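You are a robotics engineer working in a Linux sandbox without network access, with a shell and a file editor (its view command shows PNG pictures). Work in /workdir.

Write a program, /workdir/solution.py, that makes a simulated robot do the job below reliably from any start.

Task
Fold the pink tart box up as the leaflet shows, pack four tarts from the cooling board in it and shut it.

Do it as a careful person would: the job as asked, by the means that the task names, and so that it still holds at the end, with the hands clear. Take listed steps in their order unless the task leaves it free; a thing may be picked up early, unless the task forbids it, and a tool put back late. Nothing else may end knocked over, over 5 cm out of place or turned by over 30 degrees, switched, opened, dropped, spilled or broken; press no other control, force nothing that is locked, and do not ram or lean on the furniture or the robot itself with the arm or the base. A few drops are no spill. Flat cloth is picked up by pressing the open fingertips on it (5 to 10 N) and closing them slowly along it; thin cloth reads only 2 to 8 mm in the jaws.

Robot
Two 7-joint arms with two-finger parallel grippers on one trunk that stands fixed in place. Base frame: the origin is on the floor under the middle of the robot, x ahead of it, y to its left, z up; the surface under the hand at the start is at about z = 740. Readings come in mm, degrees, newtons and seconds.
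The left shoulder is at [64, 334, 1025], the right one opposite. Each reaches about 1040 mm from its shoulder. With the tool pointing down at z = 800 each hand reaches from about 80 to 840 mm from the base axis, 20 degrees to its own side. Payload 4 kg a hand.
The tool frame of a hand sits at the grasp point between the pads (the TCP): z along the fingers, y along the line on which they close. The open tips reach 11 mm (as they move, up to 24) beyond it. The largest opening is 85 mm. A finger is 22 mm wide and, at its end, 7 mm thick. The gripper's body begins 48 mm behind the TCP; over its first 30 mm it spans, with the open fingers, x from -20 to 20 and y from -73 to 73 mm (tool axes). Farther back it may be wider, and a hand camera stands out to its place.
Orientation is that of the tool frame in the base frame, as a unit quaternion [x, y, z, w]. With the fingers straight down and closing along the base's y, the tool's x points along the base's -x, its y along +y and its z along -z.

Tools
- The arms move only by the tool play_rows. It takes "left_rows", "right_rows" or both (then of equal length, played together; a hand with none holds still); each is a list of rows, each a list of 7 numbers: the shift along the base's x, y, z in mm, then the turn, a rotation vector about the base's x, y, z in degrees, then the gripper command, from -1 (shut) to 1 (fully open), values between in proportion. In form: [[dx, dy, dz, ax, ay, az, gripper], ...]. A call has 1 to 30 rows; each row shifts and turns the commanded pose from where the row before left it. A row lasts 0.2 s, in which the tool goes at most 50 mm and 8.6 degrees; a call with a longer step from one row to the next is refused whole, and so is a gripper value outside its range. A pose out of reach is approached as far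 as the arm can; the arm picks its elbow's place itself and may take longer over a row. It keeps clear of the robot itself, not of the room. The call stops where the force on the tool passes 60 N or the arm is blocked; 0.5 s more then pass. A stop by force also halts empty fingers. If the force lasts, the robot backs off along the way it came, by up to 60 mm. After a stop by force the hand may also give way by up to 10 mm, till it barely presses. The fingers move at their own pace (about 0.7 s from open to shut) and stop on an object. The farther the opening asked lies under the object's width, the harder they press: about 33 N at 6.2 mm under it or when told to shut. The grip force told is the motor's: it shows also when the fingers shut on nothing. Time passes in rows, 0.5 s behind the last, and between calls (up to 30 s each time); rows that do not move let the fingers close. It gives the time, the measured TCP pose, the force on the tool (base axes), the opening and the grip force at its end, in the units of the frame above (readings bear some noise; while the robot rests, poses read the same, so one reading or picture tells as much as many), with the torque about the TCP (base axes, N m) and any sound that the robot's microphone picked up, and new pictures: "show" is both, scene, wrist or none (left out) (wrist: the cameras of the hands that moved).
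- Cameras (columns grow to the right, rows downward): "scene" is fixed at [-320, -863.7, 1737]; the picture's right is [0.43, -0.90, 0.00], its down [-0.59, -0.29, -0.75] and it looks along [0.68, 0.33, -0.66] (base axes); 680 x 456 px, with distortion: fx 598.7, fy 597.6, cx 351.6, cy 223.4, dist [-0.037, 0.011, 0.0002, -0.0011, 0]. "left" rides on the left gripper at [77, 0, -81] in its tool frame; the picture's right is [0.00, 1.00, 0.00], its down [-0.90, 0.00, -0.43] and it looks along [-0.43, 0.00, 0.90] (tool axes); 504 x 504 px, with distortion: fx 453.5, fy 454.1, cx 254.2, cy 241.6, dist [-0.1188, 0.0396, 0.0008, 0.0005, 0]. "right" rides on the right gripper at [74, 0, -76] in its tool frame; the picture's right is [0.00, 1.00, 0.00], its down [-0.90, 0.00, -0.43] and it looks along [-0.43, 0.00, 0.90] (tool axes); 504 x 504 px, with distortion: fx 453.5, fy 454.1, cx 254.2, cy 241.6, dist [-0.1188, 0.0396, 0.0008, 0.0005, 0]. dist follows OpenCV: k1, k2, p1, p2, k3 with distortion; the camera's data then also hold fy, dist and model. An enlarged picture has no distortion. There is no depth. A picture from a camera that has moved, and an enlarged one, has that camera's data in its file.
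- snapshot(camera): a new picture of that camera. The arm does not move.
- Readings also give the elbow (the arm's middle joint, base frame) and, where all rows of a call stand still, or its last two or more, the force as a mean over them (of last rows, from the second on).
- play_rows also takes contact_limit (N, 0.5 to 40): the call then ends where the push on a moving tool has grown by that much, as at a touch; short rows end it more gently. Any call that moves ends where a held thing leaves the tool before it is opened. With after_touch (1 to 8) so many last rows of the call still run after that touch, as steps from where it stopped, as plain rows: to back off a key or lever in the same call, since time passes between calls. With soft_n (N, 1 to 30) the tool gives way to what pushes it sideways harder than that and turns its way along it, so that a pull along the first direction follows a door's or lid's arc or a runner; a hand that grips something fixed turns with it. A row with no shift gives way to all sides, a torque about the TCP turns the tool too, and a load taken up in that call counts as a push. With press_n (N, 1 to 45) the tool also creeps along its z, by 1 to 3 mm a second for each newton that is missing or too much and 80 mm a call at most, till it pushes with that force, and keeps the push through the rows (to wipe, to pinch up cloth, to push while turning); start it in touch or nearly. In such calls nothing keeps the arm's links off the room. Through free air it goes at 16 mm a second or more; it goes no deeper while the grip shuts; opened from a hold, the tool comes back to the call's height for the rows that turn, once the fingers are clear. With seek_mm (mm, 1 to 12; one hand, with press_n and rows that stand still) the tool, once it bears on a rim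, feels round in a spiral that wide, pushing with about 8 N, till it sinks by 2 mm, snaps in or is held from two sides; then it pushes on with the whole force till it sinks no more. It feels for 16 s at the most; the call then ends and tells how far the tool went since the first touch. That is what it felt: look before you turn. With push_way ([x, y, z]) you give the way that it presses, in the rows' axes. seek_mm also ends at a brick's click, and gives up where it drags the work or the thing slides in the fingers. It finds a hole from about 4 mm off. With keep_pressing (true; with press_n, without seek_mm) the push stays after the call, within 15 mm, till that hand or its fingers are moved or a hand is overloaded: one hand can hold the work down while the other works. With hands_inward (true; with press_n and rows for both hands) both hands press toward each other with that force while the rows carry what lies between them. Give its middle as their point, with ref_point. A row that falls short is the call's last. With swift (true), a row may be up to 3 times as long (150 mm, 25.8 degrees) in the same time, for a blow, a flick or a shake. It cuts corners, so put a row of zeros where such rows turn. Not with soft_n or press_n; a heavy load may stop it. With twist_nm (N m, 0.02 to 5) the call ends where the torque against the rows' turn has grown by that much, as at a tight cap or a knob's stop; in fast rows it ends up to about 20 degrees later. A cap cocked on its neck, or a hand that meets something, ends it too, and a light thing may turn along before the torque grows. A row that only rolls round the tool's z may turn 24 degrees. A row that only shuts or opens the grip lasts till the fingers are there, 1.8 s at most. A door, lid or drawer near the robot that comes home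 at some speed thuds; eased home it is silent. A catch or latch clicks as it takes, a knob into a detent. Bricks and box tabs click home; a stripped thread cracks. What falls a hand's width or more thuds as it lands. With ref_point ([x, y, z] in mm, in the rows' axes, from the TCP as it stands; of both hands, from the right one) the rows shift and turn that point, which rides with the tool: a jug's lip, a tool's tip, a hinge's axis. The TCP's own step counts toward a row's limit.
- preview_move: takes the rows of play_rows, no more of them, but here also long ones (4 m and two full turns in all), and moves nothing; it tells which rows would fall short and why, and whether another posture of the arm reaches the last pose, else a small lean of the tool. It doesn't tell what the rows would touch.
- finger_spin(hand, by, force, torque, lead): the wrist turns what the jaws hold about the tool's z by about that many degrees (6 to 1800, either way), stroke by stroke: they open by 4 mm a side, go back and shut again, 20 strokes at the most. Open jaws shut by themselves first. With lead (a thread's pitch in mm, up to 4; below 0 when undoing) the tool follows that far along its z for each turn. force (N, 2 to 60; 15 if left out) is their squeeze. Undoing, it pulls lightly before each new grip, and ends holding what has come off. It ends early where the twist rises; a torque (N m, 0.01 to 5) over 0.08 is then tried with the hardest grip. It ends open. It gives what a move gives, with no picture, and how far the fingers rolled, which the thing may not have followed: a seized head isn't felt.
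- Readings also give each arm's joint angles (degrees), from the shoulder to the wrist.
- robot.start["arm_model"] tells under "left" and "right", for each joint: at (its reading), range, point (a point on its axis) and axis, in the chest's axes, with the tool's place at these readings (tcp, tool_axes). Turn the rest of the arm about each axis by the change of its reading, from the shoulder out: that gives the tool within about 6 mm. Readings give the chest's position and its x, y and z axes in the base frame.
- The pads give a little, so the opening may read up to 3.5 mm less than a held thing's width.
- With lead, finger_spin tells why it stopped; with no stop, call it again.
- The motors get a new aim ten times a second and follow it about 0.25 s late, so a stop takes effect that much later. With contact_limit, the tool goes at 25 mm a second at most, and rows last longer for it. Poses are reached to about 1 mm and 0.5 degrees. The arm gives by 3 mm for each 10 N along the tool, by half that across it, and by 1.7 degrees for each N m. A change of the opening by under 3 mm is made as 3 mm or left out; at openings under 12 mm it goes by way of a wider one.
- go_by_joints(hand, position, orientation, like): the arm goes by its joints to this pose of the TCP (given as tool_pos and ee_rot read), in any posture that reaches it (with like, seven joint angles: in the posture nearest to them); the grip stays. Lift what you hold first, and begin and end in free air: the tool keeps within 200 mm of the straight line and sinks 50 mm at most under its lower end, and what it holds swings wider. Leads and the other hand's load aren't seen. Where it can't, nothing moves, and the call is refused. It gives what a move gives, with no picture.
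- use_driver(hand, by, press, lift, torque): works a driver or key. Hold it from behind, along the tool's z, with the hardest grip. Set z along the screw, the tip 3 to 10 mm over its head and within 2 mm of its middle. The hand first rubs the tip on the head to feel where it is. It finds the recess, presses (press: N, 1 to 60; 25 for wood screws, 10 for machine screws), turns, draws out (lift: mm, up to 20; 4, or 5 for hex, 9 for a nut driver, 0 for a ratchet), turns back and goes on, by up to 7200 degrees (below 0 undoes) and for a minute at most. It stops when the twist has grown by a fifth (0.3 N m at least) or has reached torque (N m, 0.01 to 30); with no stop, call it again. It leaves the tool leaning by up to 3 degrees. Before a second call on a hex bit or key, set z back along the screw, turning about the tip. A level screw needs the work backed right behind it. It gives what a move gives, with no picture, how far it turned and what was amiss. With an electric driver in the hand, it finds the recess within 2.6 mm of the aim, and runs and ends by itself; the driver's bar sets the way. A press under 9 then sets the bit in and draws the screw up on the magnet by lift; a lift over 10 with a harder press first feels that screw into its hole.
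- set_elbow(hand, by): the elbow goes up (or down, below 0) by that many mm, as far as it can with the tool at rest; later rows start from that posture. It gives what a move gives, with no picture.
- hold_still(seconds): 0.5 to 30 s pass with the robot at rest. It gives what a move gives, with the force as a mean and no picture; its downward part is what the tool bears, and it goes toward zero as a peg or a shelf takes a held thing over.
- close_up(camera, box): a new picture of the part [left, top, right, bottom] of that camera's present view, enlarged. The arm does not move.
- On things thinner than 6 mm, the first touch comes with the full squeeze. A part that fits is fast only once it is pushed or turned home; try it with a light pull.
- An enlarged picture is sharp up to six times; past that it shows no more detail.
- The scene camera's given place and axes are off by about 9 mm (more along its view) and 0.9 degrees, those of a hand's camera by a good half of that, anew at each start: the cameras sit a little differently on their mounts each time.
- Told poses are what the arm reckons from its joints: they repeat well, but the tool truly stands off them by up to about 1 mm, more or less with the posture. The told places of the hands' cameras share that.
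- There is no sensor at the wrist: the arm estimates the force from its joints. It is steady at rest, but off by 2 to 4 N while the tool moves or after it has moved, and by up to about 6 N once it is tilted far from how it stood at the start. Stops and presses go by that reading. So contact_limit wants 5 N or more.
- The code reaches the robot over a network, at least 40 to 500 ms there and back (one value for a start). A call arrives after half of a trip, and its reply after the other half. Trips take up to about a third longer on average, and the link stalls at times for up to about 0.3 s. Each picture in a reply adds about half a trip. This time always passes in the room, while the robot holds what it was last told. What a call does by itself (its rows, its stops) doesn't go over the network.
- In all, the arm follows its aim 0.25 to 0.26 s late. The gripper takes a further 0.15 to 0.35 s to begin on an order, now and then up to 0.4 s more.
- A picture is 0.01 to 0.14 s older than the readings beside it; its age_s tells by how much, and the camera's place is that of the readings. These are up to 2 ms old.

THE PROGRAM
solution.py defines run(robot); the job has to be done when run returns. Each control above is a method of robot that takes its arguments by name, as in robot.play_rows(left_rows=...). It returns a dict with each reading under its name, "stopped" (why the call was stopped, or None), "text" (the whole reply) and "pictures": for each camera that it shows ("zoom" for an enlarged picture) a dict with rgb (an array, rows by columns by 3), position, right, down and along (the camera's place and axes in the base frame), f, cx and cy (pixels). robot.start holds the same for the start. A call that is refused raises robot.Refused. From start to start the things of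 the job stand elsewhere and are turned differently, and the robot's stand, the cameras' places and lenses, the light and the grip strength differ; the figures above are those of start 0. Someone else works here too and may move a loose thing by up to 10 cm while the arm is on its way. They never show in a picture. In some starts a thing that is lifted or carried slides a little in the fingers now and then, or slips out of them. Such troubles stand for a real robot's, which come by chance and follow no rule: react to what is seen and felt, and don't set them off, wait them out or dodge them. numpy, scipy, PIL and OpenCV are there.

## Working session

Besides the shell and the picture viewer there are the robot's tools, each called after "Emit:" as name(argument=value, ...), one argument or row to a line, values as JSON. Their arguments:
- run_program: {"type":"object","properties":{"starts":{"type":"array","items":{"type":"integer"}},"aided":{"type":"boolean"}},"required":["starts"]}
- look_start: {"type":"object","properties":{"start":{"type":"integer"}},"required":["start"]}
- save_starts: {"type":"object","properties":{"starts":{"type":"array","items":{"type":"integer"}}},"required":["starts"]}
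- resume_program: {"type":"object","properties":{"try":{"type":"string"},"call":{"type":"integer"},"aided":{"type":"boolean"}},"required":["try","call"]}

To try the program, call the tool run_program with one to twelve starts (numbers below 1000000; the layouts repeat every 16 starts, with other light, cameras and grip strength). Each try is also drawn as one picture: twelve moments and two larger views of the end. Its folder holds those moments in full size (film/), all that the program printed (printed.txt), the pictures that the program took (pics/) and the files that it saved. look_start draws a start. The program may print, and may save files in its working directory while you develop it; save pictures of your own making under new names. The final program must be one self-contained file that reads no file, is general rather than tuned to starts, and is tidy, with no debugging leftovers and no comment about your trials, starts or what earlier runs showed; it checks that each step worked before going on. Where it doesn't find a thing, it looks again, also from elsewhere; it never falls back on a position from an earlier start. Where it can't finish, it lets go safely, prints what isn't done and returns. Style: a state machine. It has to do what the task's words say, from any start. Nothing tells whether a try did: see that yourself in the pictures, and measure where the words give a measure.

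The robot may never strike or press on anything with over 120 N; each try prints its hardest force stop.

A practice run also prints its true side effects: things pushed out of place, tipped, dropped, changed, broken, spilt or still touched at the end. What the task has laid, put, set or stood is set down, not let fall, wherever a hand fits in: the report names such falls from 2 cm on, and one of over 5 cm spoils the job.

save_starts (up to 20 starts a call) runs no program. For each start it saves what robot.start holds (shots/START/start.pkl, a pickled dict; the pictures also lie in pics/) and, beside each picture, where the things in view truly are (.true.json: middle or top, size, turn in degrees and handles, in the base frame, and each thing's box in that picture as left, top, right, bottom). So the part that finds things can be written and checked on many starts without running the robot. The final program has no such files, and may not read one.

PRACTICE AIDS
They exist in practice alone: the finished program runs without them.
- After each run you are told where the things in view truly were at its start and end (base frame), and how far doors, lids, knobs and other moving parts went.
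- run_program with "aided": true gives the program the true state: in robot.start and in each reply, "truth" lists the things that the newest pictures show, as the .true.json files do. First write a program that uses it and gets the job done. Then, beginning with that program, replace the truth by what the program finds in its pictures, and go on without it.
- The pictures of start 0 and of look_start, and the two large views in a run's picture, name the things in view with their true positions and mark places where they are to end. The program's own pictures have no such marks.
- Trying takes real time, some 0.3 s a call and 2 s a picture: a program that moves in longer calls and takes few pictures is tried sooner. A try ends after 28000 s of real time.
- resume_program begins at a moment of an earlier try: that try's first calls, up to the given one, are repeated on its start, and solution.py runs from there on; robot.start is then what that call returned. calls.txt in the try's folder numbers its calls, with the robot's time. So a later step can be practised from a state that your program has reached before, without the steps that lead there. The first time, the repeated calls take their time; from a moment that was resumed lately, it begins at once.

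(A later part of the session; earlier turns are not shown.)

Emit:
run_program(
  starts=[8],
)

```text
start 8: the program ran to its end; ended at 4 s after 9 calls; force stops 0; side effects: none; picture: runs/002_start8/film.png
truly, at the start (base frame, mm): pink tart box middle [576.0, -472.0, 741.0], turned 136.0 degrees; tart middle [826.0, -357.0, 759.0], turned 78.0 degrees; pink tart box inside top [574.0, -474.0, 743.0], turned 136.0 degrees; tart middle [881.0, -419.0, 759.0], turned 41.0 degrees; tart middle [772.0, -294.0, 759.0], turned 115.0 degrees; tart middle [717.0, -232.0, 759.0], turned 152.0 degrees; pink tart box lid middle [436.0, -617.0, 741.0], turned to 0.0 degrees (shut 90.0, open 0.0); pink tart box left lid wing middle [498.0, -681.0, 741.0], turned to 0.0 degrees (shut 90.0, open 0.0); pink tart box back wall middle [504.0, -547.0, 741.0], turned to -0.0 degrees (shut 90.0, open 0.0); pink tart box lid flap middle [371.0, -685.0, 741.0], turned to 0.0 degrees (shut 90.0, open 0.0); pink tart box left back ear middle [575.0, -614.0, 741.0], turned to 0.0 degrees (shut 90.0, open 0.0); pink tart box right lid wing middle [370.0, -558.0, 741.0], turned to 0.0 degrees (shut 90.0, open 0.0); crate end middle [287.0, -731.0, 810.0], turned -135.0 degrees; pink tart box right back ear middle [434.0, -478.0, 741.0], turned to 0.0 degrees (shut 90.0, open 0.0); crate end middle [260.0, -758.0, 810.0], turned -135.0 degrees; pink tart box left side middle [646.0, -540.0, 741.0], turned to 0.0 degrees (shut 90.0, open 0.0)
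truly, at the end (base frame, mm): pink tart box middle [576.0, -472.0, 741.0], turned 136.0 degrees; tart middle [826.0, -357.0, 759.0], turned 78.0 degrees; pink tart box inside top [574.0, -474.0, 743.0], turned 136.0 degrees; tart middle [881.0, -419.0, 759.0], turned 41.0 degrees; tart middle [772.0, -294.0, 759.0], turned 115.0 degrees; tart middle [717.0, -232.0, 759.0], turned 152.0 degrees; pink tart box lid middle [436.0, -617.0, 741.0], turned to 0.0 degrees (shut 90.0, open 0.0); pink tart box left lid wing middle [498.0, -681.0, 741.0], turned to 0.0 degrees (shut 90.0, open 0.0); pink tart box back wall middle [504.0, -547.0, 741.0], turned to -0.0 degrees (shut 90.0, open 0.0); pink tart box lid flap middle [371.0, -685.0, 741.0], turned to 0.0 degrees (shut 90.0, open 0.0); pink tart box left back ear middle [575.0, -614.0, 741.0], turned to 0.0 degrees (shut 90.0, open 0.0); pink tart box right lid wing middle [370.0, -558.0, 741.0], turned to 0.0 degrees (shut 90.0, open 0.0); crate end middle [287.0, -731.0, 810.0], turned -135.0 degrees; pink tart box right back ear middle [434.0, -478.0, 741.0], turned to 0.0 degrees (shut 90.0, open 0.0); crate end middle [260.0, -758.0, 810.0], turned -135.0 degrees; pink tart box left side middle [646.0, -540.0, 741.0], turned to 0.0 degrees (shut 90.0, open 0.0)
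truly, parts that move: pink tart box lid turns from 90 (shut) to 0 (open) degrees: 0 at the start, 0 to 0 on the way, 0 at the end; pink tart box left lid wing turns from 90 (shut) to 0 (open) degrees: 0 at the start, 0 to 0 on the way, 0 at the end; pink tart box back wall turns from 90 (shut) to 0 (open) degrees: -0 at the start, -0 to -0 on the way, -0 at the end; pink tart box lid flap turns from 90 (shut) to 0 (open) degrees: 0 at the start, 0 to 0 on the way, 0 at the end; pink tart box left back ear turns from 90 (shut) to 0 (open) degrees: 0 at the start, 0 to 0 on the way, 0 at the end; pink tart box right lid wing turns from 90 (shut) to 0 (open) degrees: 0 at the start, 0 to 0 on the way, 0 at the end; pink tart box right back ear turns from 90 (shut) to 0 (open) degrees: 0 at the start, 0 to 0 on the way, 0 at the end; pink tart box left side turns from 90 (shut) to 0 (open) degrees: 0 at the start, 0 to 0 on the way, 0 at the end
dict_keys(['stopped', 'text', '1.36 times; it has an f, cx and cy of its own', 'pictures']) 1.36 times; it has an f, cx and cy of its own
{'position': array([ 765.6,   96.7, 1549. ]), 'right': array([-0.9394,  0.3427,  0.    ]), 'down': array([ 0.2684,  0.7356, -0.622 ]), 'along': array([-0.2132, -0.5843, -0.783 ]), 'f': 775.5, 'cx': 485.8, 'cy': 308.7, 'age_s': 0.04} (455, 680, 3)
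['Refused', 'start']
```

```bash
cd /workdir; ls -R runs | head -50; cat runs/002_start8/calls.txt; python3 -c "
from PIL import Image
import glob
fs=sorted(glob.glob('runs/002_start8/pics/*zoom*.png'))
print(fs)
im=Image.new('RGB',(1800,1365))
for i,f in enumerate(fs):
    a=Image.open(f); print(a.size)
    im.paste(a.crop((40,0,640,455)),((i%3)*600,(i//3)*455))
im.save('v/leaf.png')
"
```

```text
runs:
002_start8

runs/002_start8:
calls.txt
film
film.png
pics
printed.txt
solution.py

runs/002_start8/film:
00_0s.png
01_0s.png
02_0s.png
03_0s.png
04_0s.png
05_0s.png
06_4s.png
07_4s.png
08_4s.png
09_4s.png
10_4s.png
11_4s.png

runs/002_start8/pics:
000_left.json
000_left.png
000_right.json
000_right.png
000_scene.json
000_scene.png
001_zoom.json
001_zoom.png
002_zoom.json
002_zoom.png
003_zoom.json
003_zoom.png
004_zoom.json
004_zoom.png
005_zoom.json
005_zoom.png
006_zoom.json
006_zoom.png
007_zoom.json
007_zoom.png
008_zoom.json
008_zoom.png
009_zoom.json
009_zoom.png
1 0.2 s close_up
2 0.7 s close_up
3 1.2 s close_up
4 1.6 s close_up
5 2.1 s close_up
6 2.6 s close_up
7 3.1 s close_up
8 3.6 s close_up
9 4.1 s close_up
['runs/002_start8/pics/001_zoom.png', 'runs/002_start8/pics/002_zoom.png', 'runs/002_start8/pics/003_zoom.png', 'runs/002_start8/pics/004_zoom.png', 'runs/002_start8/pics/005_zoom.png', 'runs/002_start8/pics/006_zoom.png', 'runs/002_start8/pics/007_zoom.png', 'runs/002_start8/pics/008_zoom.png', 'runs/002_start8/pics/009_zoom.png']
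(680, 455)
(680, 455)
(680, 455)
(680, 455)
(680, 455)
(680, 455)
(680, 455)
(680, 455)
(680, 455)
```

View /workdir/v/leaf.png

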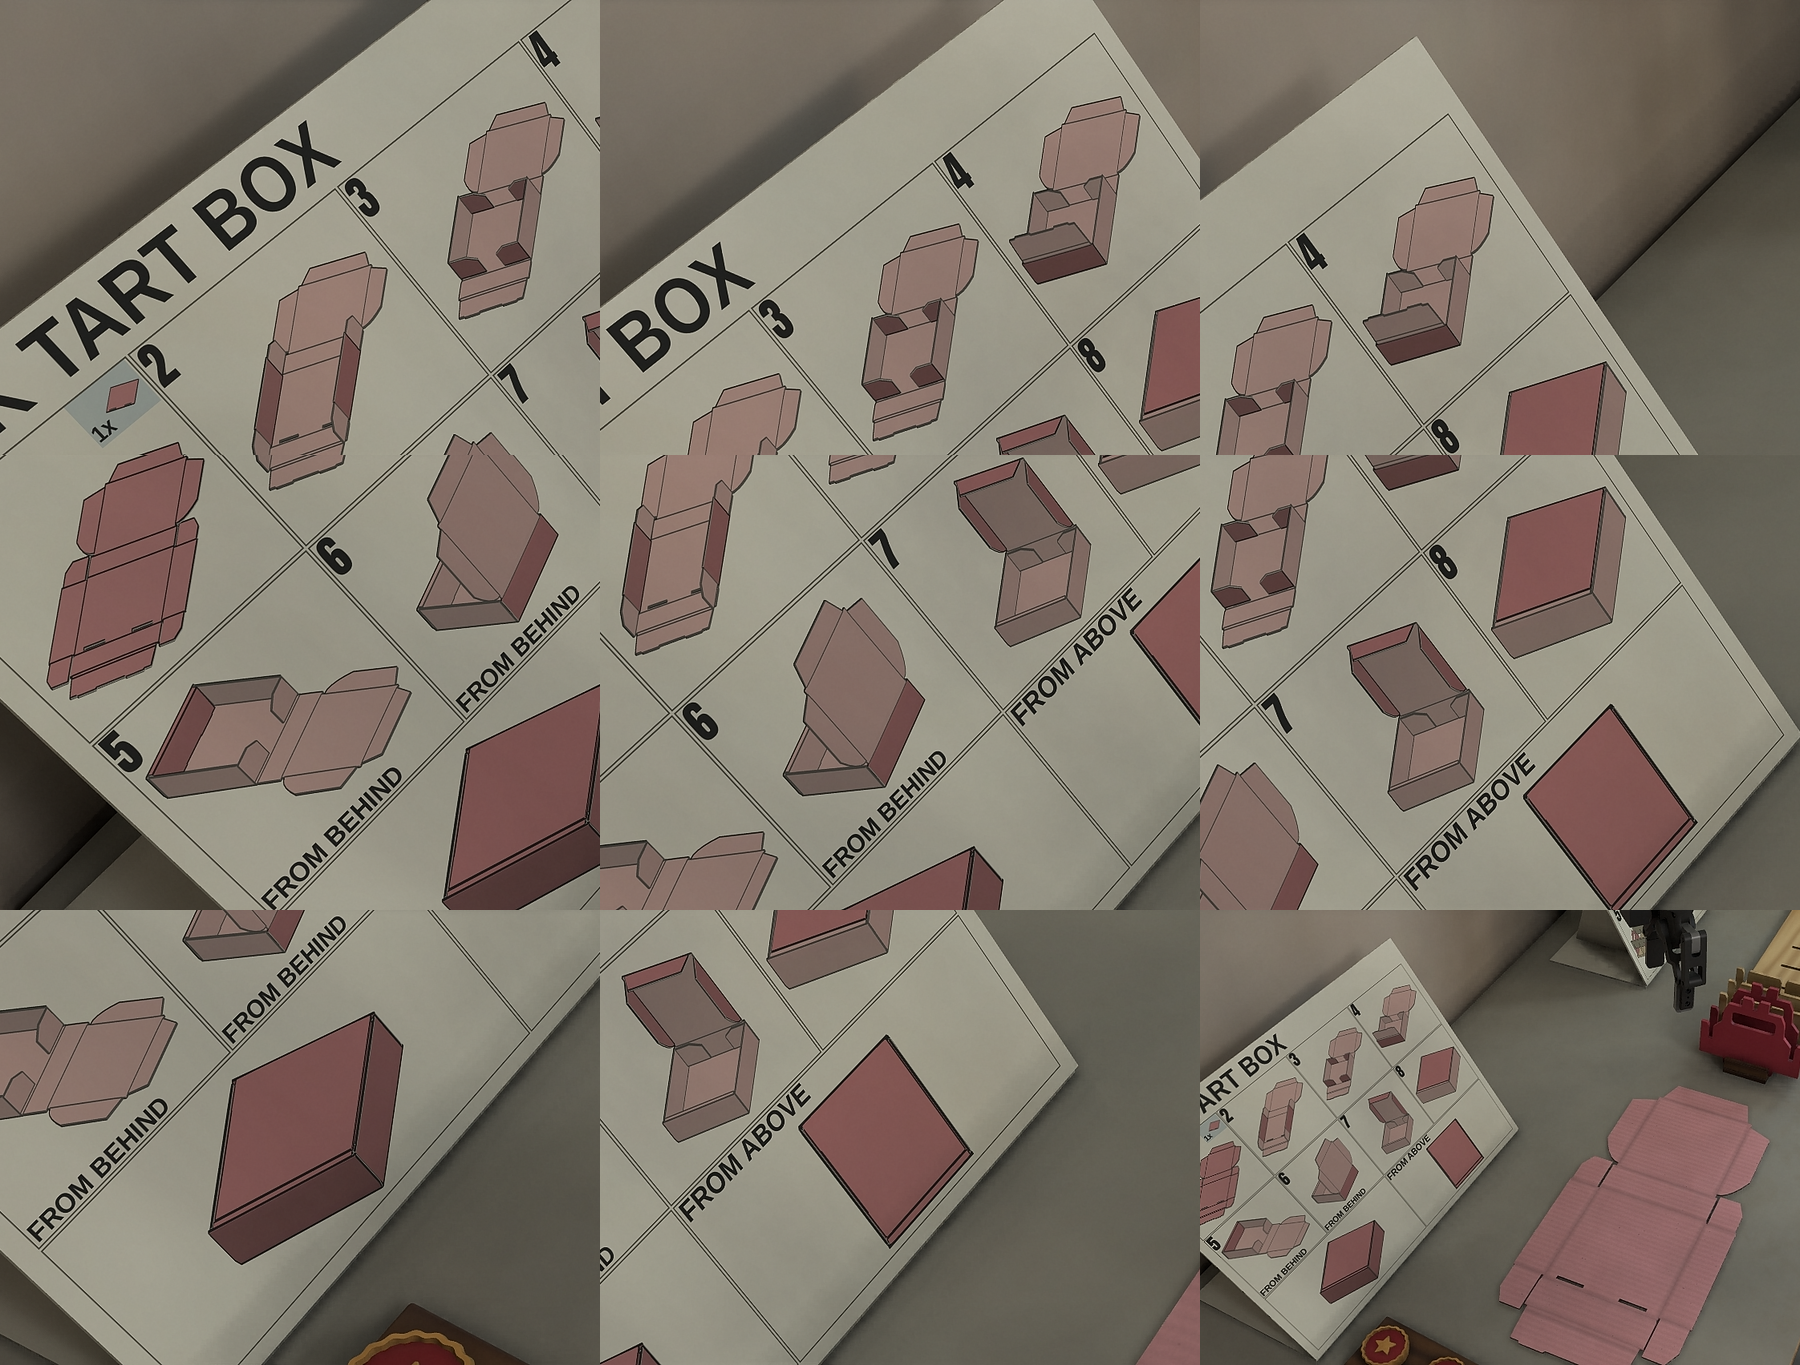

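```bash
cd /workdir
cat > dev.py <<'E'
import pickle,json,numpy as np,cv2
def project(p,P):
    P=np.asarray(P,float)-np.asarray(p['position'])
    z=P@np.asarray(p['along']);x=P@np.asarray(p['right'])/z;y=P@np.asarray(p['down'])/z
    k=p.get('dist')
    bad=z<=1
    if k is not None:
        r2=x*x+y*y; bad=bad|(r2>1.2)
        s=1+k[0]*r2+k[1]*r2**2+k[4]*r2**3
        x,y=x*s+2*k[2]*x*y+k[3]*(r2+2*x*x),y*s+k[2]*(r2+2*y*y)+2*k[3]*x*y
    u=np.stack([p['f']*x+p['cx'],p.get('fy',p['f'])*y+p['cy']],-1)
    u[bad]=-1e4
    return u
def ortho(p,o,ex,ey,w,h):
    i,j=np.meshgrid(np.arange(w),np.arange(h))
    P=np.asarray(o,float)+i[...,None]*np.asarray(ex,float)+j[...,None]*np.asarray(ey,float)
    u=project(p,P).astype(np.float32)
    return cv2.remap(np.ascontiguousarray(p['rgb']),u[...,0],u[...,1],cv2.INTER_LINEAR)
def loadpic(f):
    p=json.load(open(f.replace('.png','.json')));p['rgb']=cv2.imread(f)[...,::-1].copy();return p
E
python3 -c "
from dev import *
rows=[]
for i in range(16):
    s=pickle.load(open(f'shots/{i}/start.pkl','rb'))
    y0=200 if i not in(2,15) else 650
    o=ortho(s['pictures']['scene'],[1150,y0,741],[0,-2.5,0],[-2.5,0,0],440,400)
    f=lambda x,y:(int((y0-y)/2.5),int((1150-x)/2.5))
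    for r in(735,950):
        cv2.circle(o,f(64,334),int(r/2.5),(255,255,0),1)
    cv2.circle(o,f(64,-334),int(735/2.5),(0,255,255),1)
    cv2.putText(o,str(i),(5,20),0,0.7,(255,255,255),2)
    rows.append(o)
im=np.vstack([np.hstack(rows[k*4:k*4+4]) for k in range(4)])
cv2.imwrite('v/top.png',im[...,::-1])
import importlib
for m in ['mujoco','numba','matplotlib','torch','skimage','sklearn','scipy','cv2']:
    try: print(m,importlib.import_module(m).__version__)
    except Exception as e: print(m,'no')
"; which gcc g++ cc
```

```text
mujoco 3.10.0
numba no
matplotlib no
torch no
skimage no
sklearn no
scipy 1.16.1
cv2 4.12.0which: no gcc in (/usr/local/sbin:/usr/local/bin:/usr/sbin:/usr/bin:/sbin:/bin)
which: no g++ in (/usr/local/sbin:/usr/local/bin:/usr/sbin:/usr/bin:/sbin:/bin)
which: no cc in (/usr/local/sbin:/usr/local/bin:/usr/sbin:/usr/bin:/sbin:/bin)
```

View /workdir/v/top.png

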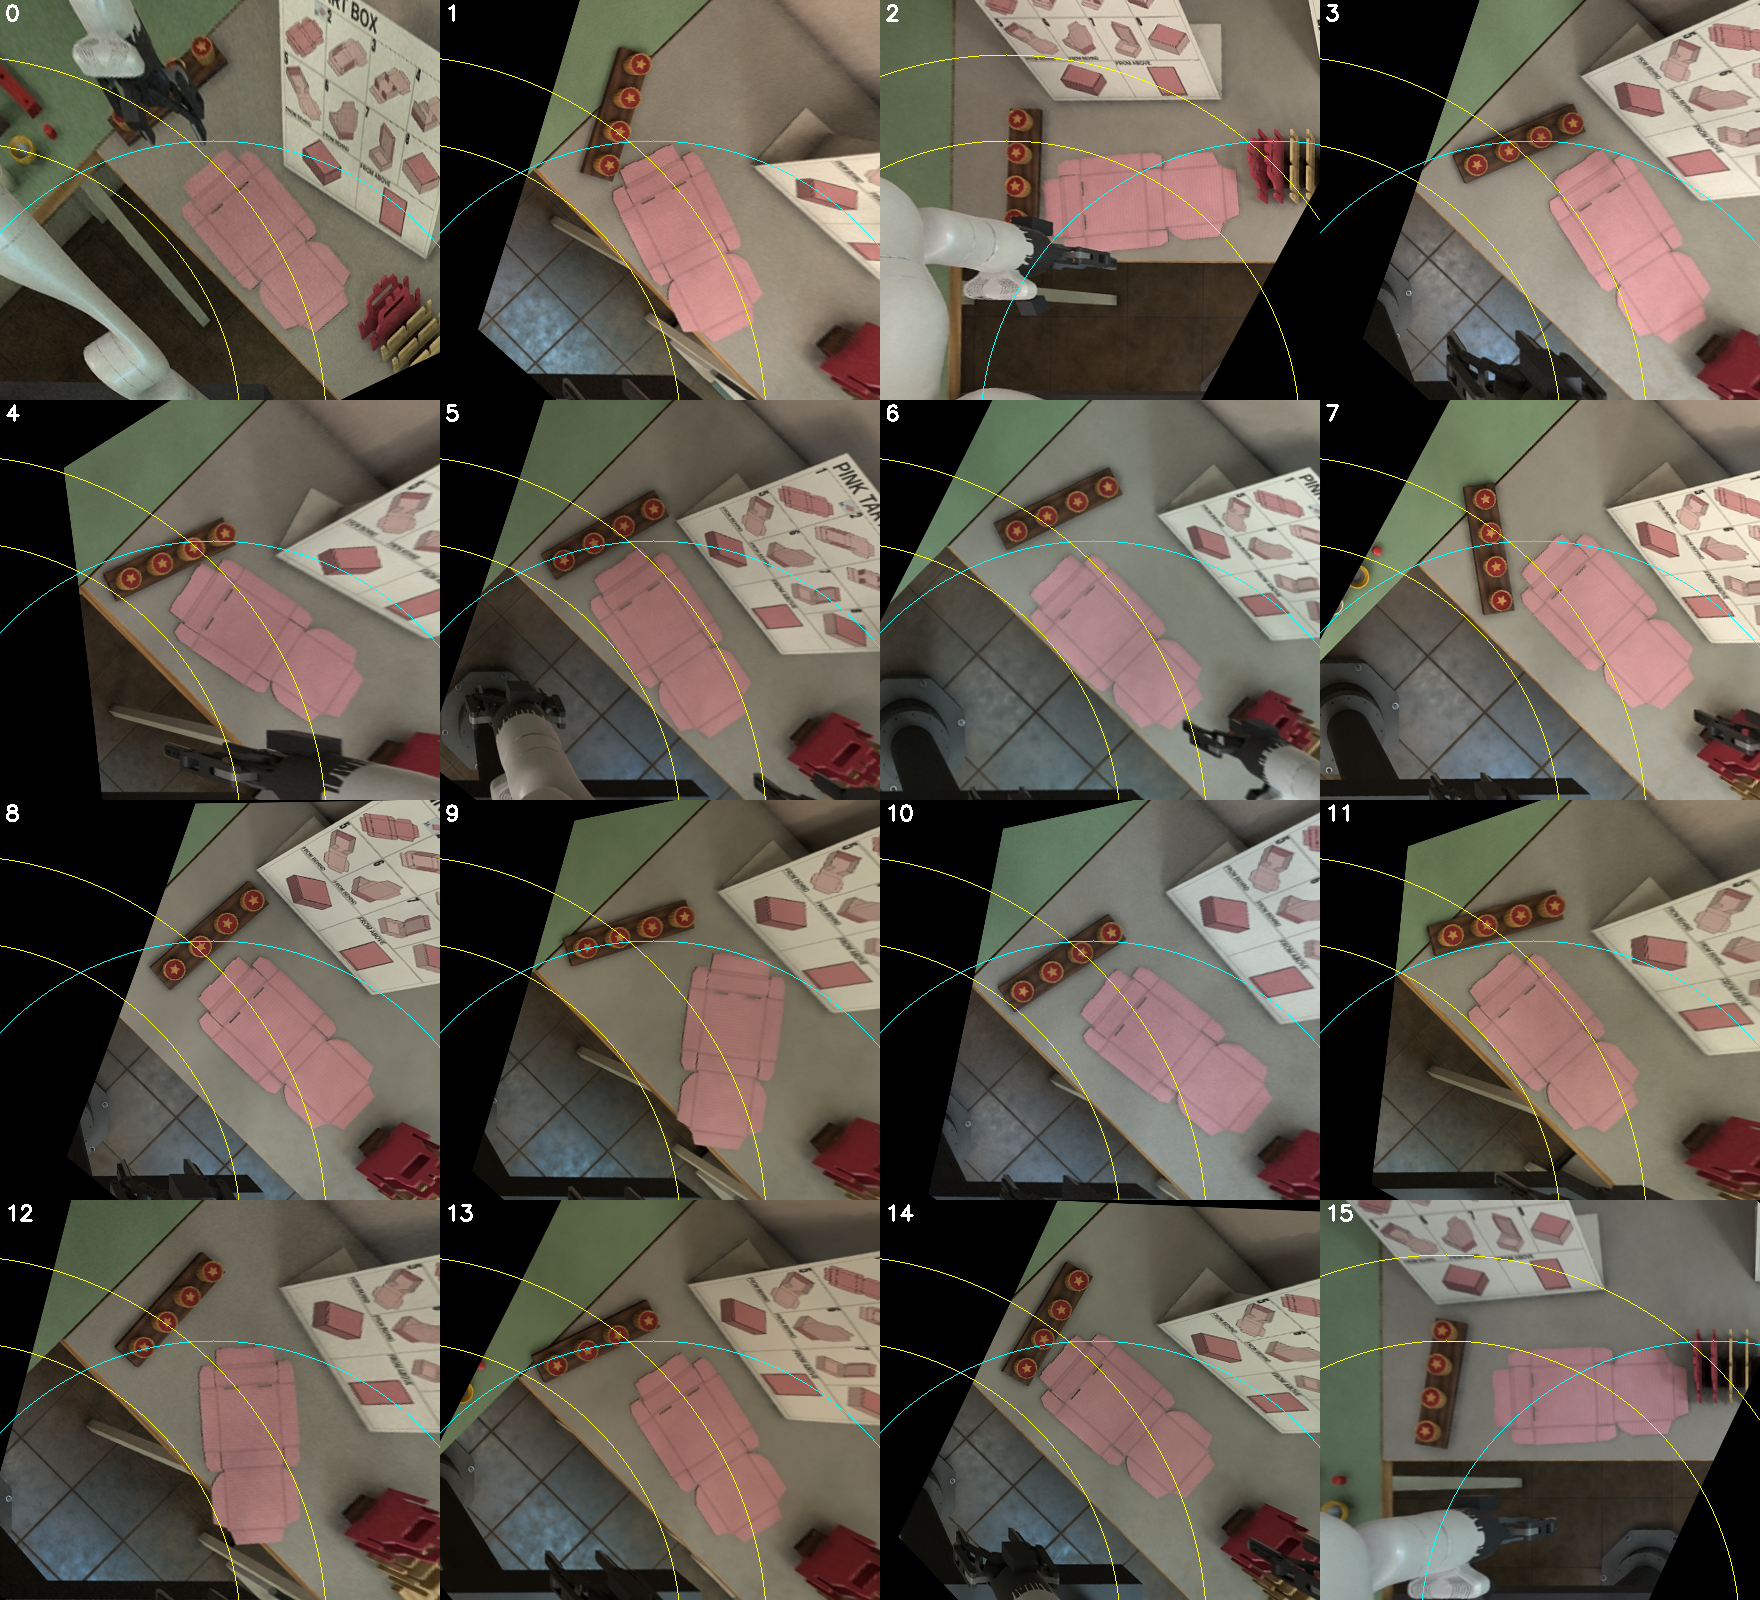

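```bash
cd /workdir; cat > lib.py <<'E'
import numpy as np, cv2
from scipy.spatial.transform import Rotation as Rot
A=lambda *a: np.array(a,float)
def unit(v): v=np.asarray(v,float); return v/np.linalg.norm(v)
def rv(v): return Rot.from_rotvec(np.asarray(v,float),degrees=True).as_matrix()
def frame(z,y):
    z=unit(z); y=np.asarray(y,float); y=unit(y-z*(y@z)); return np.stack([np.cross(y,z),y,z],1)
class Bot:
    def __init__(s,robot):
        s.r=robot; s.last=robot.start; s.p={};s.R={};s.g={}
        s.truth={}
        s.note(robot.start)
        for h in('left','right'):
            s.sync(h); s.g[h]=float(np.clip(s.last[h+'_width']/42.5-1,-1,1))
    def note(s,r):
        s.last={**s.last,**r}
        for t in r.get('truth') or []:
            s.truth[t['name']]=t
        return r
    def pose(s,h): return A(*s.last[h+'_tool_pos']),Rot.from_quat(s.last[h+'_ee_rot']).as_matrix()
    def sync(s,h): s.p[h],s.R[h]=s.pose(h)
    def rows(s,h,way,v=50,w=8.5):
        p,R,g=s.p[h],s.R[h],s.g[h];out=[]
        for q in way:
            p2=p if q[0] is None else np.asarray(q[0],float);R2=R if q[1] is None else q[1]
            if len(q)>2 and q[2] is not None: g=q[2]
            d=p2-p;r=Rot.from_matrix(R2@R.T).as_rotvec(degrees=True)
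            n=max(1,int(np.ceil(max(np.linalg.norm(d)/(v-1e-3),np.linalg.norm(r)/w))))
            out+=[[*(d/n),*(r/n),g]]*n;p,R=p2,R2
        s.p[h],s.R[h],s.g[h]=p,R,g
        return [[float(x) for x in r] for r in out]
    def go(s,h,way,v=50,w=8.5,**k):
        rows=s.rows(h,way,v,w)
        show=k.pop('show',None)
        for i in range(0,len(rows),30):
            kk=dict(k)
            if show and i+30>=len(rows): kk['show']=show
            r=s.note(s.r.play_rows(**{h+'_rows':rows[i:i+30]},**kk))
            if r['stopped']:
                print('STOP',h,r['stopped']); s.sync(h); break
        return r
    def say(s,h,tag=''):
        p,R=s.pose(h)
        print(tag,h,'t',s.last['clock'],'pos',p,'err',np.round(p-s.p[h],1),'rot',np.round(Rot.from_matrix(R@s.R[h].T).as_rotvec(degrees=True),1),'F',s.last[h+'_force'],'w',s.last[h+'_width'],'gf',s.last[h+'_finger_force'])
    def zoom(s,P,half=60,cam='scene',pic=None):
        u=project(pic or s.scene,A(*P)[None])[0]
        hw=half*1.49 if cam=='scene' else half
        W,H=(680,456) if cam=='scene' else (504,504)
        u=np.clip(u,[hw,half],[W-hw,H-half])
        return s.note(s.r.close_up(camera=cam,box=[int(u[0]-hw),int(u[1]-half),int(u[0]+hw),int(u[1]+half)]))
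    def angles(s,tag=''):
        print(tag,{k.replace('pink tart box','').strip():t.get('now',(t.get('centre'),t.get('yaw'),t.get('tilt'))) for k,t in s.truth.items() if k.startswith('pink') and 'inside' not in k})
def project(p,P):
    P=np.asarray(P,float)-np.asarray(p['position'])
    z=P@np.asarray(p['along']);x=P@np.asarray(p['right'])/z;y=P@np.asarray(p['down'])/z
    k=p.get('dist')
    if k is not None:
        r2=x*x+y*y
        s=1+k[0]*r2+k[1]*r2**2+k[4]*r2**3
        x,y=x*s+2*k[2]*x*y+k[3]*(r2+2*x*x),y*s+k[2]*(r2+2*y*y)+2*k[3]*x*y
    return np.stack([p['f']*x+p['cx'],p.get('fy',p['f'])*y+p['cy']],-1)
E
cat > solution.py <<'E'
import os,sys
print(os.getcwd(),os.listdir('.'))
try:
    sys.path.insert(0,'/workdir')
    from lib import *
except Exception as e:
    print('import failed',e)
def run(robot):
    b=Bot(robot); b.scene=robot.start['pictures']['scene']
    print(type(robot.start['truth']))
    t=b.truth['pink tart box'];c=A(*t['centre']);a=np.radians(t['yaw'])
    ex=A(np.cos(a),np.sin(a),0);ey=A(-np.sin(a),np.cos(a),0)
    b.go('left',[(b.p['left']+A(0,150,0),None)])
    R0=frame([0,0,-1],[0,1,0])
    R=rv([0,25.4,0])@R0
    for y in(-100,20,200):
        cam=c+ey*y+A(0,0,330)
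        r=b.go('right',[(cam-R@A(74,0,-76),R,1),(None,None),(None,None)],show='wrist');b.say('right')
        b.note(robot.close_up(camera='right',box=[100,100,404,404]))
    print(r['text'])
    b.angles()
E
```

```text
(no output)
```

Emit:
run_program(
  starts=[15],
  aided=true,
)

```text
start 15: the program ran to its end; ended at 12 s after 7 calls; force stops 0; side effects: none; picture: runs/003_start15/film.png
truly, at the start (base frame, mm): pink tart box middle [663.0, 34.0, 741.0], turned -178.0 degrees; tart middle [734.0, 330.0, 759.0], turned 117.0 degrees; pink tart box inside top [663.0, 32.0, 743.0], turned -178.0 degrees; tart middle [570.0, 358.0, 759.0], turned -169.0 degrees; tart middle [815.0, 316.0, 759.0], turned 80.0 degrees; tart middle [652.0, 344.0, 759.0], turned 154.0 degrees; pink tart box right back ear middle [569.0, -73.0, 741.0], turned to 0.0 degrees (shut 90.0, open 0.0); spindle cap middle [450.0, 590.0, 748.0], turned 0.0 degrees; pink tart box right side middle [565.0, 30.0, 741.0], turned to 0.0 degrees (shut 90.0, open 0.0); juice strainer middle [370.0, 585.0, 753.0], turned 0.0 degrees; pink tart box right lid wing middle [583.0, -174.0, 741.0], turned to 0.0 degrees (shut 90.0, open 0.0); pink tart box right front ear middle [560.0, 135.0, 741.0], turned to -0.0 degrees (shut 90.0, open 0.0); cooling board middle [692.0, 337.0, 745.0], turned 80.0 degrees; press spindle middle [370.0, 700.0, 782.0], turned 0.0 degrees; pink tart box back wall middle [667.0, -69.0, 741.0], turned to -0.0 degrees (shut 90.0, open 0.0); spindle holder middle [370.0, 700.0, 762.0], turned 0.0 degrees
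truly, at the end (base frame, mm): pink tart box middle [663.0, 34.0, 741.0], turned -178.0 degrees; tart middle [734.0, 330.0, 759.0], turned 117.0 degrees; tart middle [570.0, 358.0, 759.0], turned -169.0 degrees; tart middle [815.0, 316.0, 759.0], turned 80.0 degrees; tart middle [652.0, 344.0, 759.0], turned 154.0 degrees; crate end middle [720.0, -314.0, 810.0], turned -90.0 degrees; pink tart box right lid wing middle [583.0, -174.0, 741.0], turned to 0.0 degrees (shut 90.0, open 0.0); crate end middle [720.0, -352.0, 810.0], turned -90.0 degrees; pink tart box lid flap middle [675.0, -261.0, 741.0], turned to 0.0 degrees (shut 90.0, open 0.0); pink tart box lid middle [671.0, -167.0, 741.0], turned to 0.0 degrees (shut 90.0, open 0.0); cross divider middle [720.0, -390.0, 781.0], turned -90.0 degrees; spindle cap middle [450.0, 590.0, 748.0], turned 0.0 degrees; pink tart box right back ear middle [569.0, -73.0, 741.0], turned to 0.0 degrees (shut 90.0, open 0.0); press spindle middle [370.0, 700.0, 782.0], turned 0.0 degrees; juice strainer middle [370.0, 585.0, 753.0], turned 0.0 degrees; cross divider middle [720.0, -428.0, 781.0], turned -90.0 degrees
truly, parts that move: pink tart box right back ear turns from 90 (shut) to 0 (open) degrees: 0 at the start, 0 to 0 on the way, 0 at the end; pink tart box right side turns from 90 (shut) to 0 (open) degrees: 0 at the start, 0 to 0 on the way, 0 at the end; pink tart box right lid wing turns from 90 (shut) to 0 (open) degrees: 0 at the start, 0 to 0 on the way, 0 at the end; pink tart box right front ear turns from 90 (shut) to 0 (open) degrees: -0 at the start, -0 to -0 on the way, -0 at the end; pink tart box back wall turns from 90 (shut) to 0 (open) degrees: -0 at the start, -0 to -0 on the way, -0 at the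 end; pink tart box front wall turns from 90 (shut) to 0 (open) degrees: -0 at the start, -0 to -0 on the way, -0 at the end; pink tart box wall top turns from 90 (shut) to 0 (open) degrees: 0 at the start, 0 to 0 on the way, 0 at the end; pink tart box inner wall turns from 90 (shut) to 0 (open) degrees: 0 at the start, 0 to 0 on the way, 0 at the end
/workdir/runs/003_start15 ['.link', 'solution.py', 'printed.txt', 'pics']
<class 'list'>
 right t 5.1 pos [549.   54.4 993.4] err [-144.8  -79.5   22.8] rot [  0.  -11.7   0. ] F [0.0, 0.1, 1.3] w 85.2 gf 0.1
 right t 8.3 pos [552.5 -65.9 993.9] err [-145.4  -79.9   23.3] rot [  0.  -11.7   0. ] F [-0.1, -0.9, 0.1] w 85.2 gf 0.0
 right t 11.4 pos [ 559.9 -246.9  994.1] err [-144.3  -81.    23.5] rot [  0.1 -11.8  -0. ] F [0.0, 1.6, 0.5] w 85.2 gf 0.1
clock: 11.4
left_tool_pos: [464.1, 574.9, 1053.7]
left_ee_rot: [-0.001, 1.0, 0.001, 0.001]
left_force: [1.4, 0.3, 0.9]
left_mean force: [1.38, 0.27, 0.79]
left_torque: [-0.15, 0.22, 0.09]
left_width: 85.2
left_finger_force: 0.0
left_joint angles: [4.4, 30.4, 61.1, 78.0, -26.4, 86.5, -125.3]
left_elbow: [278.2, 322.3, 1384.8]
right_tool_pos: [559.9, -246.9, 994.1]
right_ee_rot: [0.0, 0.993, 0.001, -0.118]
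right_force: [0.0, 1.6, 0.5]
right_mean force: [-0.28, 0.31, 0.31]
right_torque: [-0.18, 0.12, 0.11]
right_width: 85.2
right_finger_force: 0.1
right_joint angles: [3.1, 40.4, -10.7, 59.7, 4.0, 93.8, 167.7]
right_elbow: [331.9, -320.8, 1346.1]
right joints allow a turn about the tool's z of: [360.0, -10.0]
chest position: [0.0, -0.0, 1024.8]
chest axes: [[1.0, -0.0001, 0.0], [0.0001, 1.0, 0.0], [0.0, 0.0, 1.0]]
 {'': ([663.0, 34.0, 741.0], -178.0, 0), 'right back ear': 0.0, 'right side': 0.0, 'right lid wing': 0.0, 'right front ear': -0.0, 'back wall': -0.0, 'front wall': -0.0, 'wall top': 0.0, 'inner wall': 0.0, 'lid': 0.0, 'left back ear': 0.0, 'lid flap': 0.0}
```

```bash
cd /workdir; cat > solution.py <<'E'
import os,sys
sys.path.insert(0,'/workdir')
from lib import *
def run(robot):
    b=Bot(robot); b.scene=robot.start['pictures']['scene']
    print(robot.start['text'])
    t=b.truth['pink tart box'];c=A(*t['centre']);a=np.radians(t['yaw'])
    ex=A(np.cos(a),np.sin(a),0);ey=A(-np.sin(a),np.cos(a),0)
    b.go('left',[(b.p['left']+A(0,150,0),None)])
    R0=frame([0,0,-1],[0,1,0])
    R=rv([0,25.4,0])@R0
    for y in(-100,-100,20,200):
        cam=c+ey*y+A(0,0,330)
        b.sync('right')
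        rows=b.rows('right',[(cam-R@A(74,0,-76),R,1),(None,None),(None,None)])
        r=robot.preview_move(right_rows=rows);print('PREV',r)
        r=b.note(robot.play_rows(right_rows=rows,show='wrist'));b.say('right')
        if y==-100: print(r['text'],[k for k in r])
        b.note(robot.close_up(camera='right',box=[100,100,404,404]))
E
```

```text
(no output)
```

Emit:
run_program(
  starts=[15],
  aided=true,
)

```text
start 15: the program ran to its end; ended at 14 s after 13 calls; force stops 0; side effects: none; picture: runs/004_start15/film.png
truly, at the start (base frame, mm): pink tart box middle [663.0, 34.0, 741.0], turned -178.0 degrees; tart middle [734.0, 330.0, 759.0], turned 117.0 degrees; pink tart box inside top [663.0, 32.0, 743.0], turned -178.0 degrees; tart middle [570.0, 358.0, 759.0], turned -169.0 degrees; tart middle [815.0, 316.0, 759.0], turned 80.0 degrees; tart middle [652.0, 344.0, 759.0], turned 154.0 degrees; pink tart box right back ear middle [569.0, -73.0, 741.0], turned to 0.0 degrees (shut 90.0, open 0.0); spindle cap middle [450.0, 590.0, 748.0], turned 0.0 degrees; pink tart box right side middle [565.0, 30.0, 741.0], turned to 0.0 degrees (shut 90.0, open 0.0); juice strainer middle [370.0, 585.0, 753.0], turned 0.0 degrees; pink tart box right lid wing middle [583.0, -174.0, 741.0], turned to 0.0 degrees (shut 90.0, open 0.0); pink tart box right front ear middle [560.0, 135.0, 741.0], turned to -0.0 degrees (shut 90.0, open 0.0); cooling board middle [692.0, 337.0, 745.0], turned 80.0 degrees; press spindle middle [370.0, 700.0, 782.0], turned 0.0 degrees; pink tart box back wall middle [667.0, -69.0, 741.0], turned to -0.0 degrees (shut 90.0, open 0.0); spindle holder middle [370.0, 700.0, 762.0], turned 0.0 degrees
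truly, at the end (base frame, mm): pink tart box middle [663.0, 34.0, 741.0], turned -178.0 degrees; tart middle [734.0, 330.0, 759.0], turned 117.0 degrees; pink tart box inside top [663.0, 32.0, 743.0], turned -178.0 degrees; tart middle [570.0, 358.0, 759.0], turned -169.0 degrees; tart middle [815.0, 316.0, 759.0], turned 80.0 degrees; tart middle [652.0, 344.0, 759.0], turned 154.0 degrees; pink tart box right side middle [565.0, 30.0, 741.0], turned to 0.0 degrees (shut 90.0, open 0.0); pink tart box right front ear middle [560.0, 135.0, 741.0], turned to -0.0 degrees (shut 90.0, open 0.0); pink tart box right back ear middle [569.0, -73.0, 741.0], turned to 0.0 degrees (shut 90.0, open 0.0); pink tart box front wall middle [658.0, 137.0, 741.0], turned to -0.0 degrees (shut 90.0, open 0.0); pink tart box back wall middle [667.0, -69.0, 741.0], turned to -0.0 degrees (shut 90.0, open 0.0); pink tart box wall top middle [657.0, 162.0, 741.0], turned to 0.0 degrees (shut 90.0, open 0.0); pink tart box inner wall middle [656.0, 186.0, 741.0], turned to 0.0 degrees (shut 90.0, open 0.0); spindle cap middle [450.0, 590.0, 748.0], turned 0.0 degrees; press spindle middle [370.0, 700.0, 782.0], turned 0.0 degrees; juice strainer middle [370.0, 585.0, 753.0], turned 0.0 degrees
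truly, parts that move: pink tart box right back ear turns from 90 (shut) to 0 (open) degrees: 0 at the start, 0 to 0 on the way, 0 at the end; pink tart box right side turns from 90 (shut) to 0 (open) degrees: 0 at the start, 0 to 0 on the way, 0 at the end; pink tart box right lid wing turns from 90 (shut) to 0 (open) degrees: 0 at the start, 0 to 0 on the way, 0 at the end; pink tart box right front ear turns from 90 (shut) to 0 (open) degrees: -0 at the start, -0 to -0 on the way, -0 at the end; pink tart box back wall turns from 90 (shut) to 0 (open) degrees: -0 at the start, -0 to -0 on the way, -0 at the end; pink tart box front wall turns from 90 (shut) to 0 (open) degrees: -0 at the start, -0 to -0 on the way, -0 at the end; pink tart box wall top turns from 90 (shut) to 0 (open) degrees: 0 at the start, 0 to 0 on the way, 0 at the end; pink tart box inner wall turns from 90 (shut) to 0 (open) degrees: 0 at the start, 0 to 0 on the way, 0 at the end
: [750.0, 768.0]}, {'name': 'pink tart box inside', 'top': [663.0, 32.0, 743.0], 'size': [126.0, 126.0], 'yaw': -178.0}, {'name': 'tart', 'centre': [570.0, 358.0, 759.0], 'size': [53.0, 53.0, 18.0], 'yaw': -169.0, 'tilt': 0, 'foot_top_z': [750.0, 768.0]}, {'name': 'tart', 'centre': [815.0, 316.0, 759.0], 'size': [53.0, 53.0, 18.0], 'yaw': 80.0, 'tilt': 0, 'foot_top_z': [750.0, 768.0]}, {'name': 'tart', 'centre': [652.0, 344.0, 759.0], 'size': [53.0, 53.0, 18.0], 'yaw': 154.0, 'tilt': 0, 'foot_top_z': [750.0, 768.0]}, {'name': 'pink tart box right side', 'centre': [565.0, 30.0, 741.0], 'moves': 'turns', 'axis': [-0.04, 1.0, 0.0], 'pivot': [586.0, 30.0, 741.0], 'now': 0.0, 'shut_open': [90.0, 0.0]}, {'name': 'pink tart box right front ear', 'centre': [560.0, 135.0, 741.0], 'handles': [[564.0, 156.0, 741.0]], 'moves': 'turns',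 'axis': [1.0, 0.04, 0.0], 'pivot': [561.0, 108.0, 741.0], 'now': -0.0, 'shut_open': [90.0, 0.0]}, {'name': 'pink tart box right back ear', 'centre': [569.0, -73.0, 741.0], 'handles': [[574.0, -91.0, 741.0]], 'moves': 'turns', 'axis': [-1.0, -0.04, 0.0], 'pivot': [567.0, -49.0, 741.0], 'now': 0.0, 'shut_open': [90.0, 0.0]}, {'name': 'pink tart box front wall', 'centre': [658.0, 137.0, 741.0], 'moves': 'turns', 'axis': [1.0, 0.04, 0.0], 'pivot': [659.0, 115.0, 741.0], 'now': -0.0, 'shut_open': [90.0, 0.0]}, {'name': 'pink tart box wall top', 'centre': [657.0, 162.0, 741.0], 'moves': 'turns', 'axis': [1.0, 0.04, 0.0], 'pivot': [657.0, 158.0, 741.0], 'now': 0.0, 'shut_open': [90.0, 0.0]}, {'name': 'pink tart box inner wall', 'centre': [656.0, 186.0, 741.0], 'handles': [[655.0, 199.0, 741.0]], 'moves': 'turns', 'axis': [1.0, 0.04, 0.0], 'pivot': [657.0, 165.0, 741.0], 'now': 0.0, 'shut_open': [90.0, 0.0]}, {'name': 'pink tart box back wall', 'centre': [667.0, -69.0, 741.0], 'moves': 'turns', 'axis': [-1.0, -0.04, 0.0], 'pivot': [666.0, -48.0, 741.0], 'now': -0.0, 'shut_open': [90.0, 0.0]}, {'name': 'spindle cap', 'centre': [450.0, 590.0, 748.0], 'size': [22.0, 22.0, 17.0], 'yaw': 0.0, 'tilt': 0, 'foot_top_z': [740.0, 757.0]}, {'name': 'press spindle', 'centre': [370.0, 700.0, 782.0], 'size': [30.0, 30.0, 77.0], 'yaw': 0.0, 'tilt': 0, 'foot_top_z': [744.0, 821.0]}, {'name': 'juice strainer', 'centre': [370.0, 585.0, 753.0], 'size': [57.0, 57.0, 26.0], 'yaw': 0.0, 'tilt': 0, 'foot_top_z': [740.0, 766.0]}], 'pictures': {}}
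 right t 12.5 pos [559.5  39.7 990.2] err [-144.7  205.6   19.6] rot [  0.6 -10.9  -0.1] F [-0.7, 0.3, -1.3] w 85.2 gf 0.0
```

```bash
cd /workdir; sed -e "s/'truth': .*//" runs/004_start15/printed.txt | cut -c1-900; cat runs/004_start15/calls.txt
```

```text
clock: 0.0
left_tool_pos: [463.5, 426.0, 1053.8]
left_ee_rot: [-0.001, 1.0, 0.0, 0.001]
left_force: [0.0, 0.0, 0.0]
left_torque: [0.0, 0.0, 0.0]
left_width: 85.2
left_finger_force: 0.1
left_joint angles: [31.7, 22.6, 66.0, 89.2, -20.8, 81.6, -144.5]
left_elbow: [207.0, 250.0, 1410.9]
right_tool_pos: [373.5, -43.8, 1022.9]
right_ee_rot: [0.0, 1.0, -0.001, 0.001]
right_force: [0.0, 0.0, 0.0]
right_torque: [0.0, 0.0, 0.0]
right_width: 85.2
right_finger_force: 0.0
right_joint angles: [36.0, 17.6, -8.6, 90.0, 2.8, 72.6, 135.0]
right_elbow: [166.0, -259.9, 1426.1]
chest position: [0.0, -0.0, 1024.8]
chest axes: [[1.0, 0.0, 0.0], [0.0, 1.0, 0.0], [0.0, 0.0, 1.0]]
PREV {'stopped': None, 'text': 'right hand would fall short: row 5, 6, 7, 8 (row 5: joint 6 at its end (1 is at the shoulder); short by 28.0 mm and 2.0 degrees; no clear posture reaches the last pose from here)', 'right hand would fall short': 'row 5, 6, 7, 8 (row 5: joint 6 at its end (1 is at the shoulder); short by 28.0 mm and 2.0 degrees; no clear posture reaches the last pose from here)', 
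 right t 4.9 pos [549.2  53.8 993.7] err [-144.6  -80.1   23.1] rot [ -0.2 -11.6   0.1] F [-1.6, 0.2, 1.0] w 85.2 gf 0.0
clock: 4.9
left_tool_pos: [463.3, 576.0, 1053.8]
left_ee_rot: [-0.001, 1.0, 0.001, 0.001]
left_force: [0.9, 0.0, 0.6]
left_torque: [-0.31, 0.17, 0.08]
left_width: 85.2
left_finger_force: 0.0
left_joint angles: [4.2, 30.4, 61.2, 78.0, -26.4, 86.5, -125.2]
left_elbow: [278.0, 323.0, 1385.0]
right_tool_pos: [549.2, 53.8, 993.7]
right_ee_rot: [0.0, 0.993, -0.002, -0.12]
right_force: [-1.6, 0.2, 1.0]
right_torque: [0.05, -0.14, 0.0]
right_width: 85.2
right_finger_force: 0.0
right_joint angles: [33.7, 65.2, -8.3, 8.1, -0.9, 118.1, 141.8]
right_elbow: [380.2, -123.0, 1201.9]
right hand out of reach, approached as far as the arm can: row 5 (row 5: joint 6 at its end (1 is at the shoulder); short by 28.0 mm and 2.0 degrees)
right joints allow a turn about the tool's z of: [320.0, -30.0]
chest position: [0.0, -0.0, 1024.8]
chest axes: [[1.0, 0.0, 0.0], [0.0, 1.0, 0.0], [0.0, 0.0, 1.0]] ['stopped', 'text', 'clock', 'left_tool_pos', 'left_ee_rot', 'left_force', 'left_torque', 'left_width', 'left_finger_force', 'left_joint angles', 'left_elbow', 'right_tool_pos', 'right_ee_rot', 'right_force', 'right_torque', 'right_width', 'right_finger_force', 'right_joint angles', 'right_elbow', 'right hand out of reach, approached as far as the arm can', "right joints allow a turn about the tool's z of", 'chest position', 'chest axes', 'truth', 'pictures']
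PREV {'stopped': None, 'text': 'right hand would fall short: row 1, 2, 3, 4 (row 1: joint 6 at its end (1 is at the shoulder); short by 40.0 mm and 3.0 degrees; no clear posture reaches the last pose from here)', 'right hand would fall short': 'row 1, 2, 3, 4 (row 1: joint 6 at its end (1 is at the shoulder); short by 40.0 mm and 3.0 degrees; no clear posture reaches the last pose from here)', 
 right t 7.4 pos [550.3  54.3 992.3] err [-143.5  -79.6   21.7] rot [ -0.2 -11.6   0.1] F [-1.7, 0.9, 1.2] w 85.2 gf 0.0
clock: 7.4
left_tool_pos: [463.5, 576.1, 1054.1]
left_ee_rot: [-0.001, 1.0, 0.001, 0.001]
left_force: [0.9, 0.1, 0.6]
left_torque: [-0.32, 0.17, 0.09]
left_width: 85.2
left_finger_force: 0.0
left_joint angles: [4.2, 30.4, 61.2, 78.0, -26.4, 86.5, -125.2]
left_elbow: [278.0, 323.0, 1385.0]
right_tool_pos: [550.3, 54.3, 992.3]
right_ee_rot: [0.0, 0.993, -0.002, -0.12]
right_force: [-1.7, 0.9, 1.2]
right_torque: [-0.03, -0.16, 0.05]
right_width: 85.2
right_finger_force: 0.0
right_joint angles: [33.8, 65.9, -8.3, 6.7, -0.9, 118.7, 141.8]
right_elbow: [382.0, -121.1, 1197.0]
right hand out of reach, approached as far as the arm can: row 1 (row 1: joint 6 at its end (1 is at the shoulder); short by 40.0 mm and 3.0 degrees)
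right joints allow a turn about the tool's z of: [320.0, -30.0]
chest position: [0.0, -0.0, 1024.8]
chest axes: [[1.0, 0.0, 0.0], [0.0, 1.0, 0.0], [0.0, 0.0, 1.0]] ['stopped', 'text', 'clock', 'left_tool_pos', 'left_ee_rot', 'left_force', 'left_torque', 'left_width', 'left_finger_force', 'left_joint angles', 'left_elbow', 'right_tool_pos', 'right_ee_rot', 'right_force', 'right_torque', 'right_width', 'right_finger_force', 'right_joint angles', 'right_elbow', 'right hand out of reach, approached as far as the arm can', "right joints allow a turn about the tool's z of", 'chest position', 'chest axes', 'truth', 'pictures']
PREV {'stopped': None, 'text': 'right hand would fall short: row 1, 2, 3, 4 (row 1: joint 6 at its end (1 is at the shoulder); short by 37.0 mm and 3.0 degrees; no clear posture reaches the last pose from here)', 'right hand would fall short': 'row 1, 2, 3, 4 (row 1: joint 6 at its end (1 is at the shoulder); short by 37.0 mm and 3.0 degrees; no clear posture reaches the last pose from here)', 
 right t 9.9 pos [552.3  53.  991.8] err [-145.6   39.    21.2] rot [  0.6 -11.4  -0. ] F [-1.0, 0.6, 0.6] w 85.2 gf 0.1
PREV {'stopped': None, 'text': 'right hand would fall short: row 1, 2, 3, 4, 5, 6 (row 1: joint 6 at its end (1 is at the shoulder); short by 29.0 mm and 1.0 degrees; no clear posture reaches the last pose from here)', 'right hand would fall short': 'row 1, 2, 3, 4, 5, 6 (row 1: joint 6 at its end (1 is at the shoulder); short by 29.0 mm and 1.0 degrees; no clear posture reaches the last pose from here)', 
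 right t 12.5 pos [559.5  39.7 990.2] err [-144.7  205.6   19.6] rot [  0.6 -10.9  -0.1] F [-0.7, 0.3, -1.3] w 85.2 gf 0.0
1 1.6 s play_rows
2 2.1 s preview_move
3 4.9 s play_rows
4 5.5 s close_up
5 6.2 s preview_move
6 7.4 s play_rows
7 8.1 s close_up
8 8.7 s preview_move
9 9.9 s play_rows
10 10.6 s close_up
11 11.3 s preview_move
12 12.5 s play_rows
13 13.2 s close_up
```

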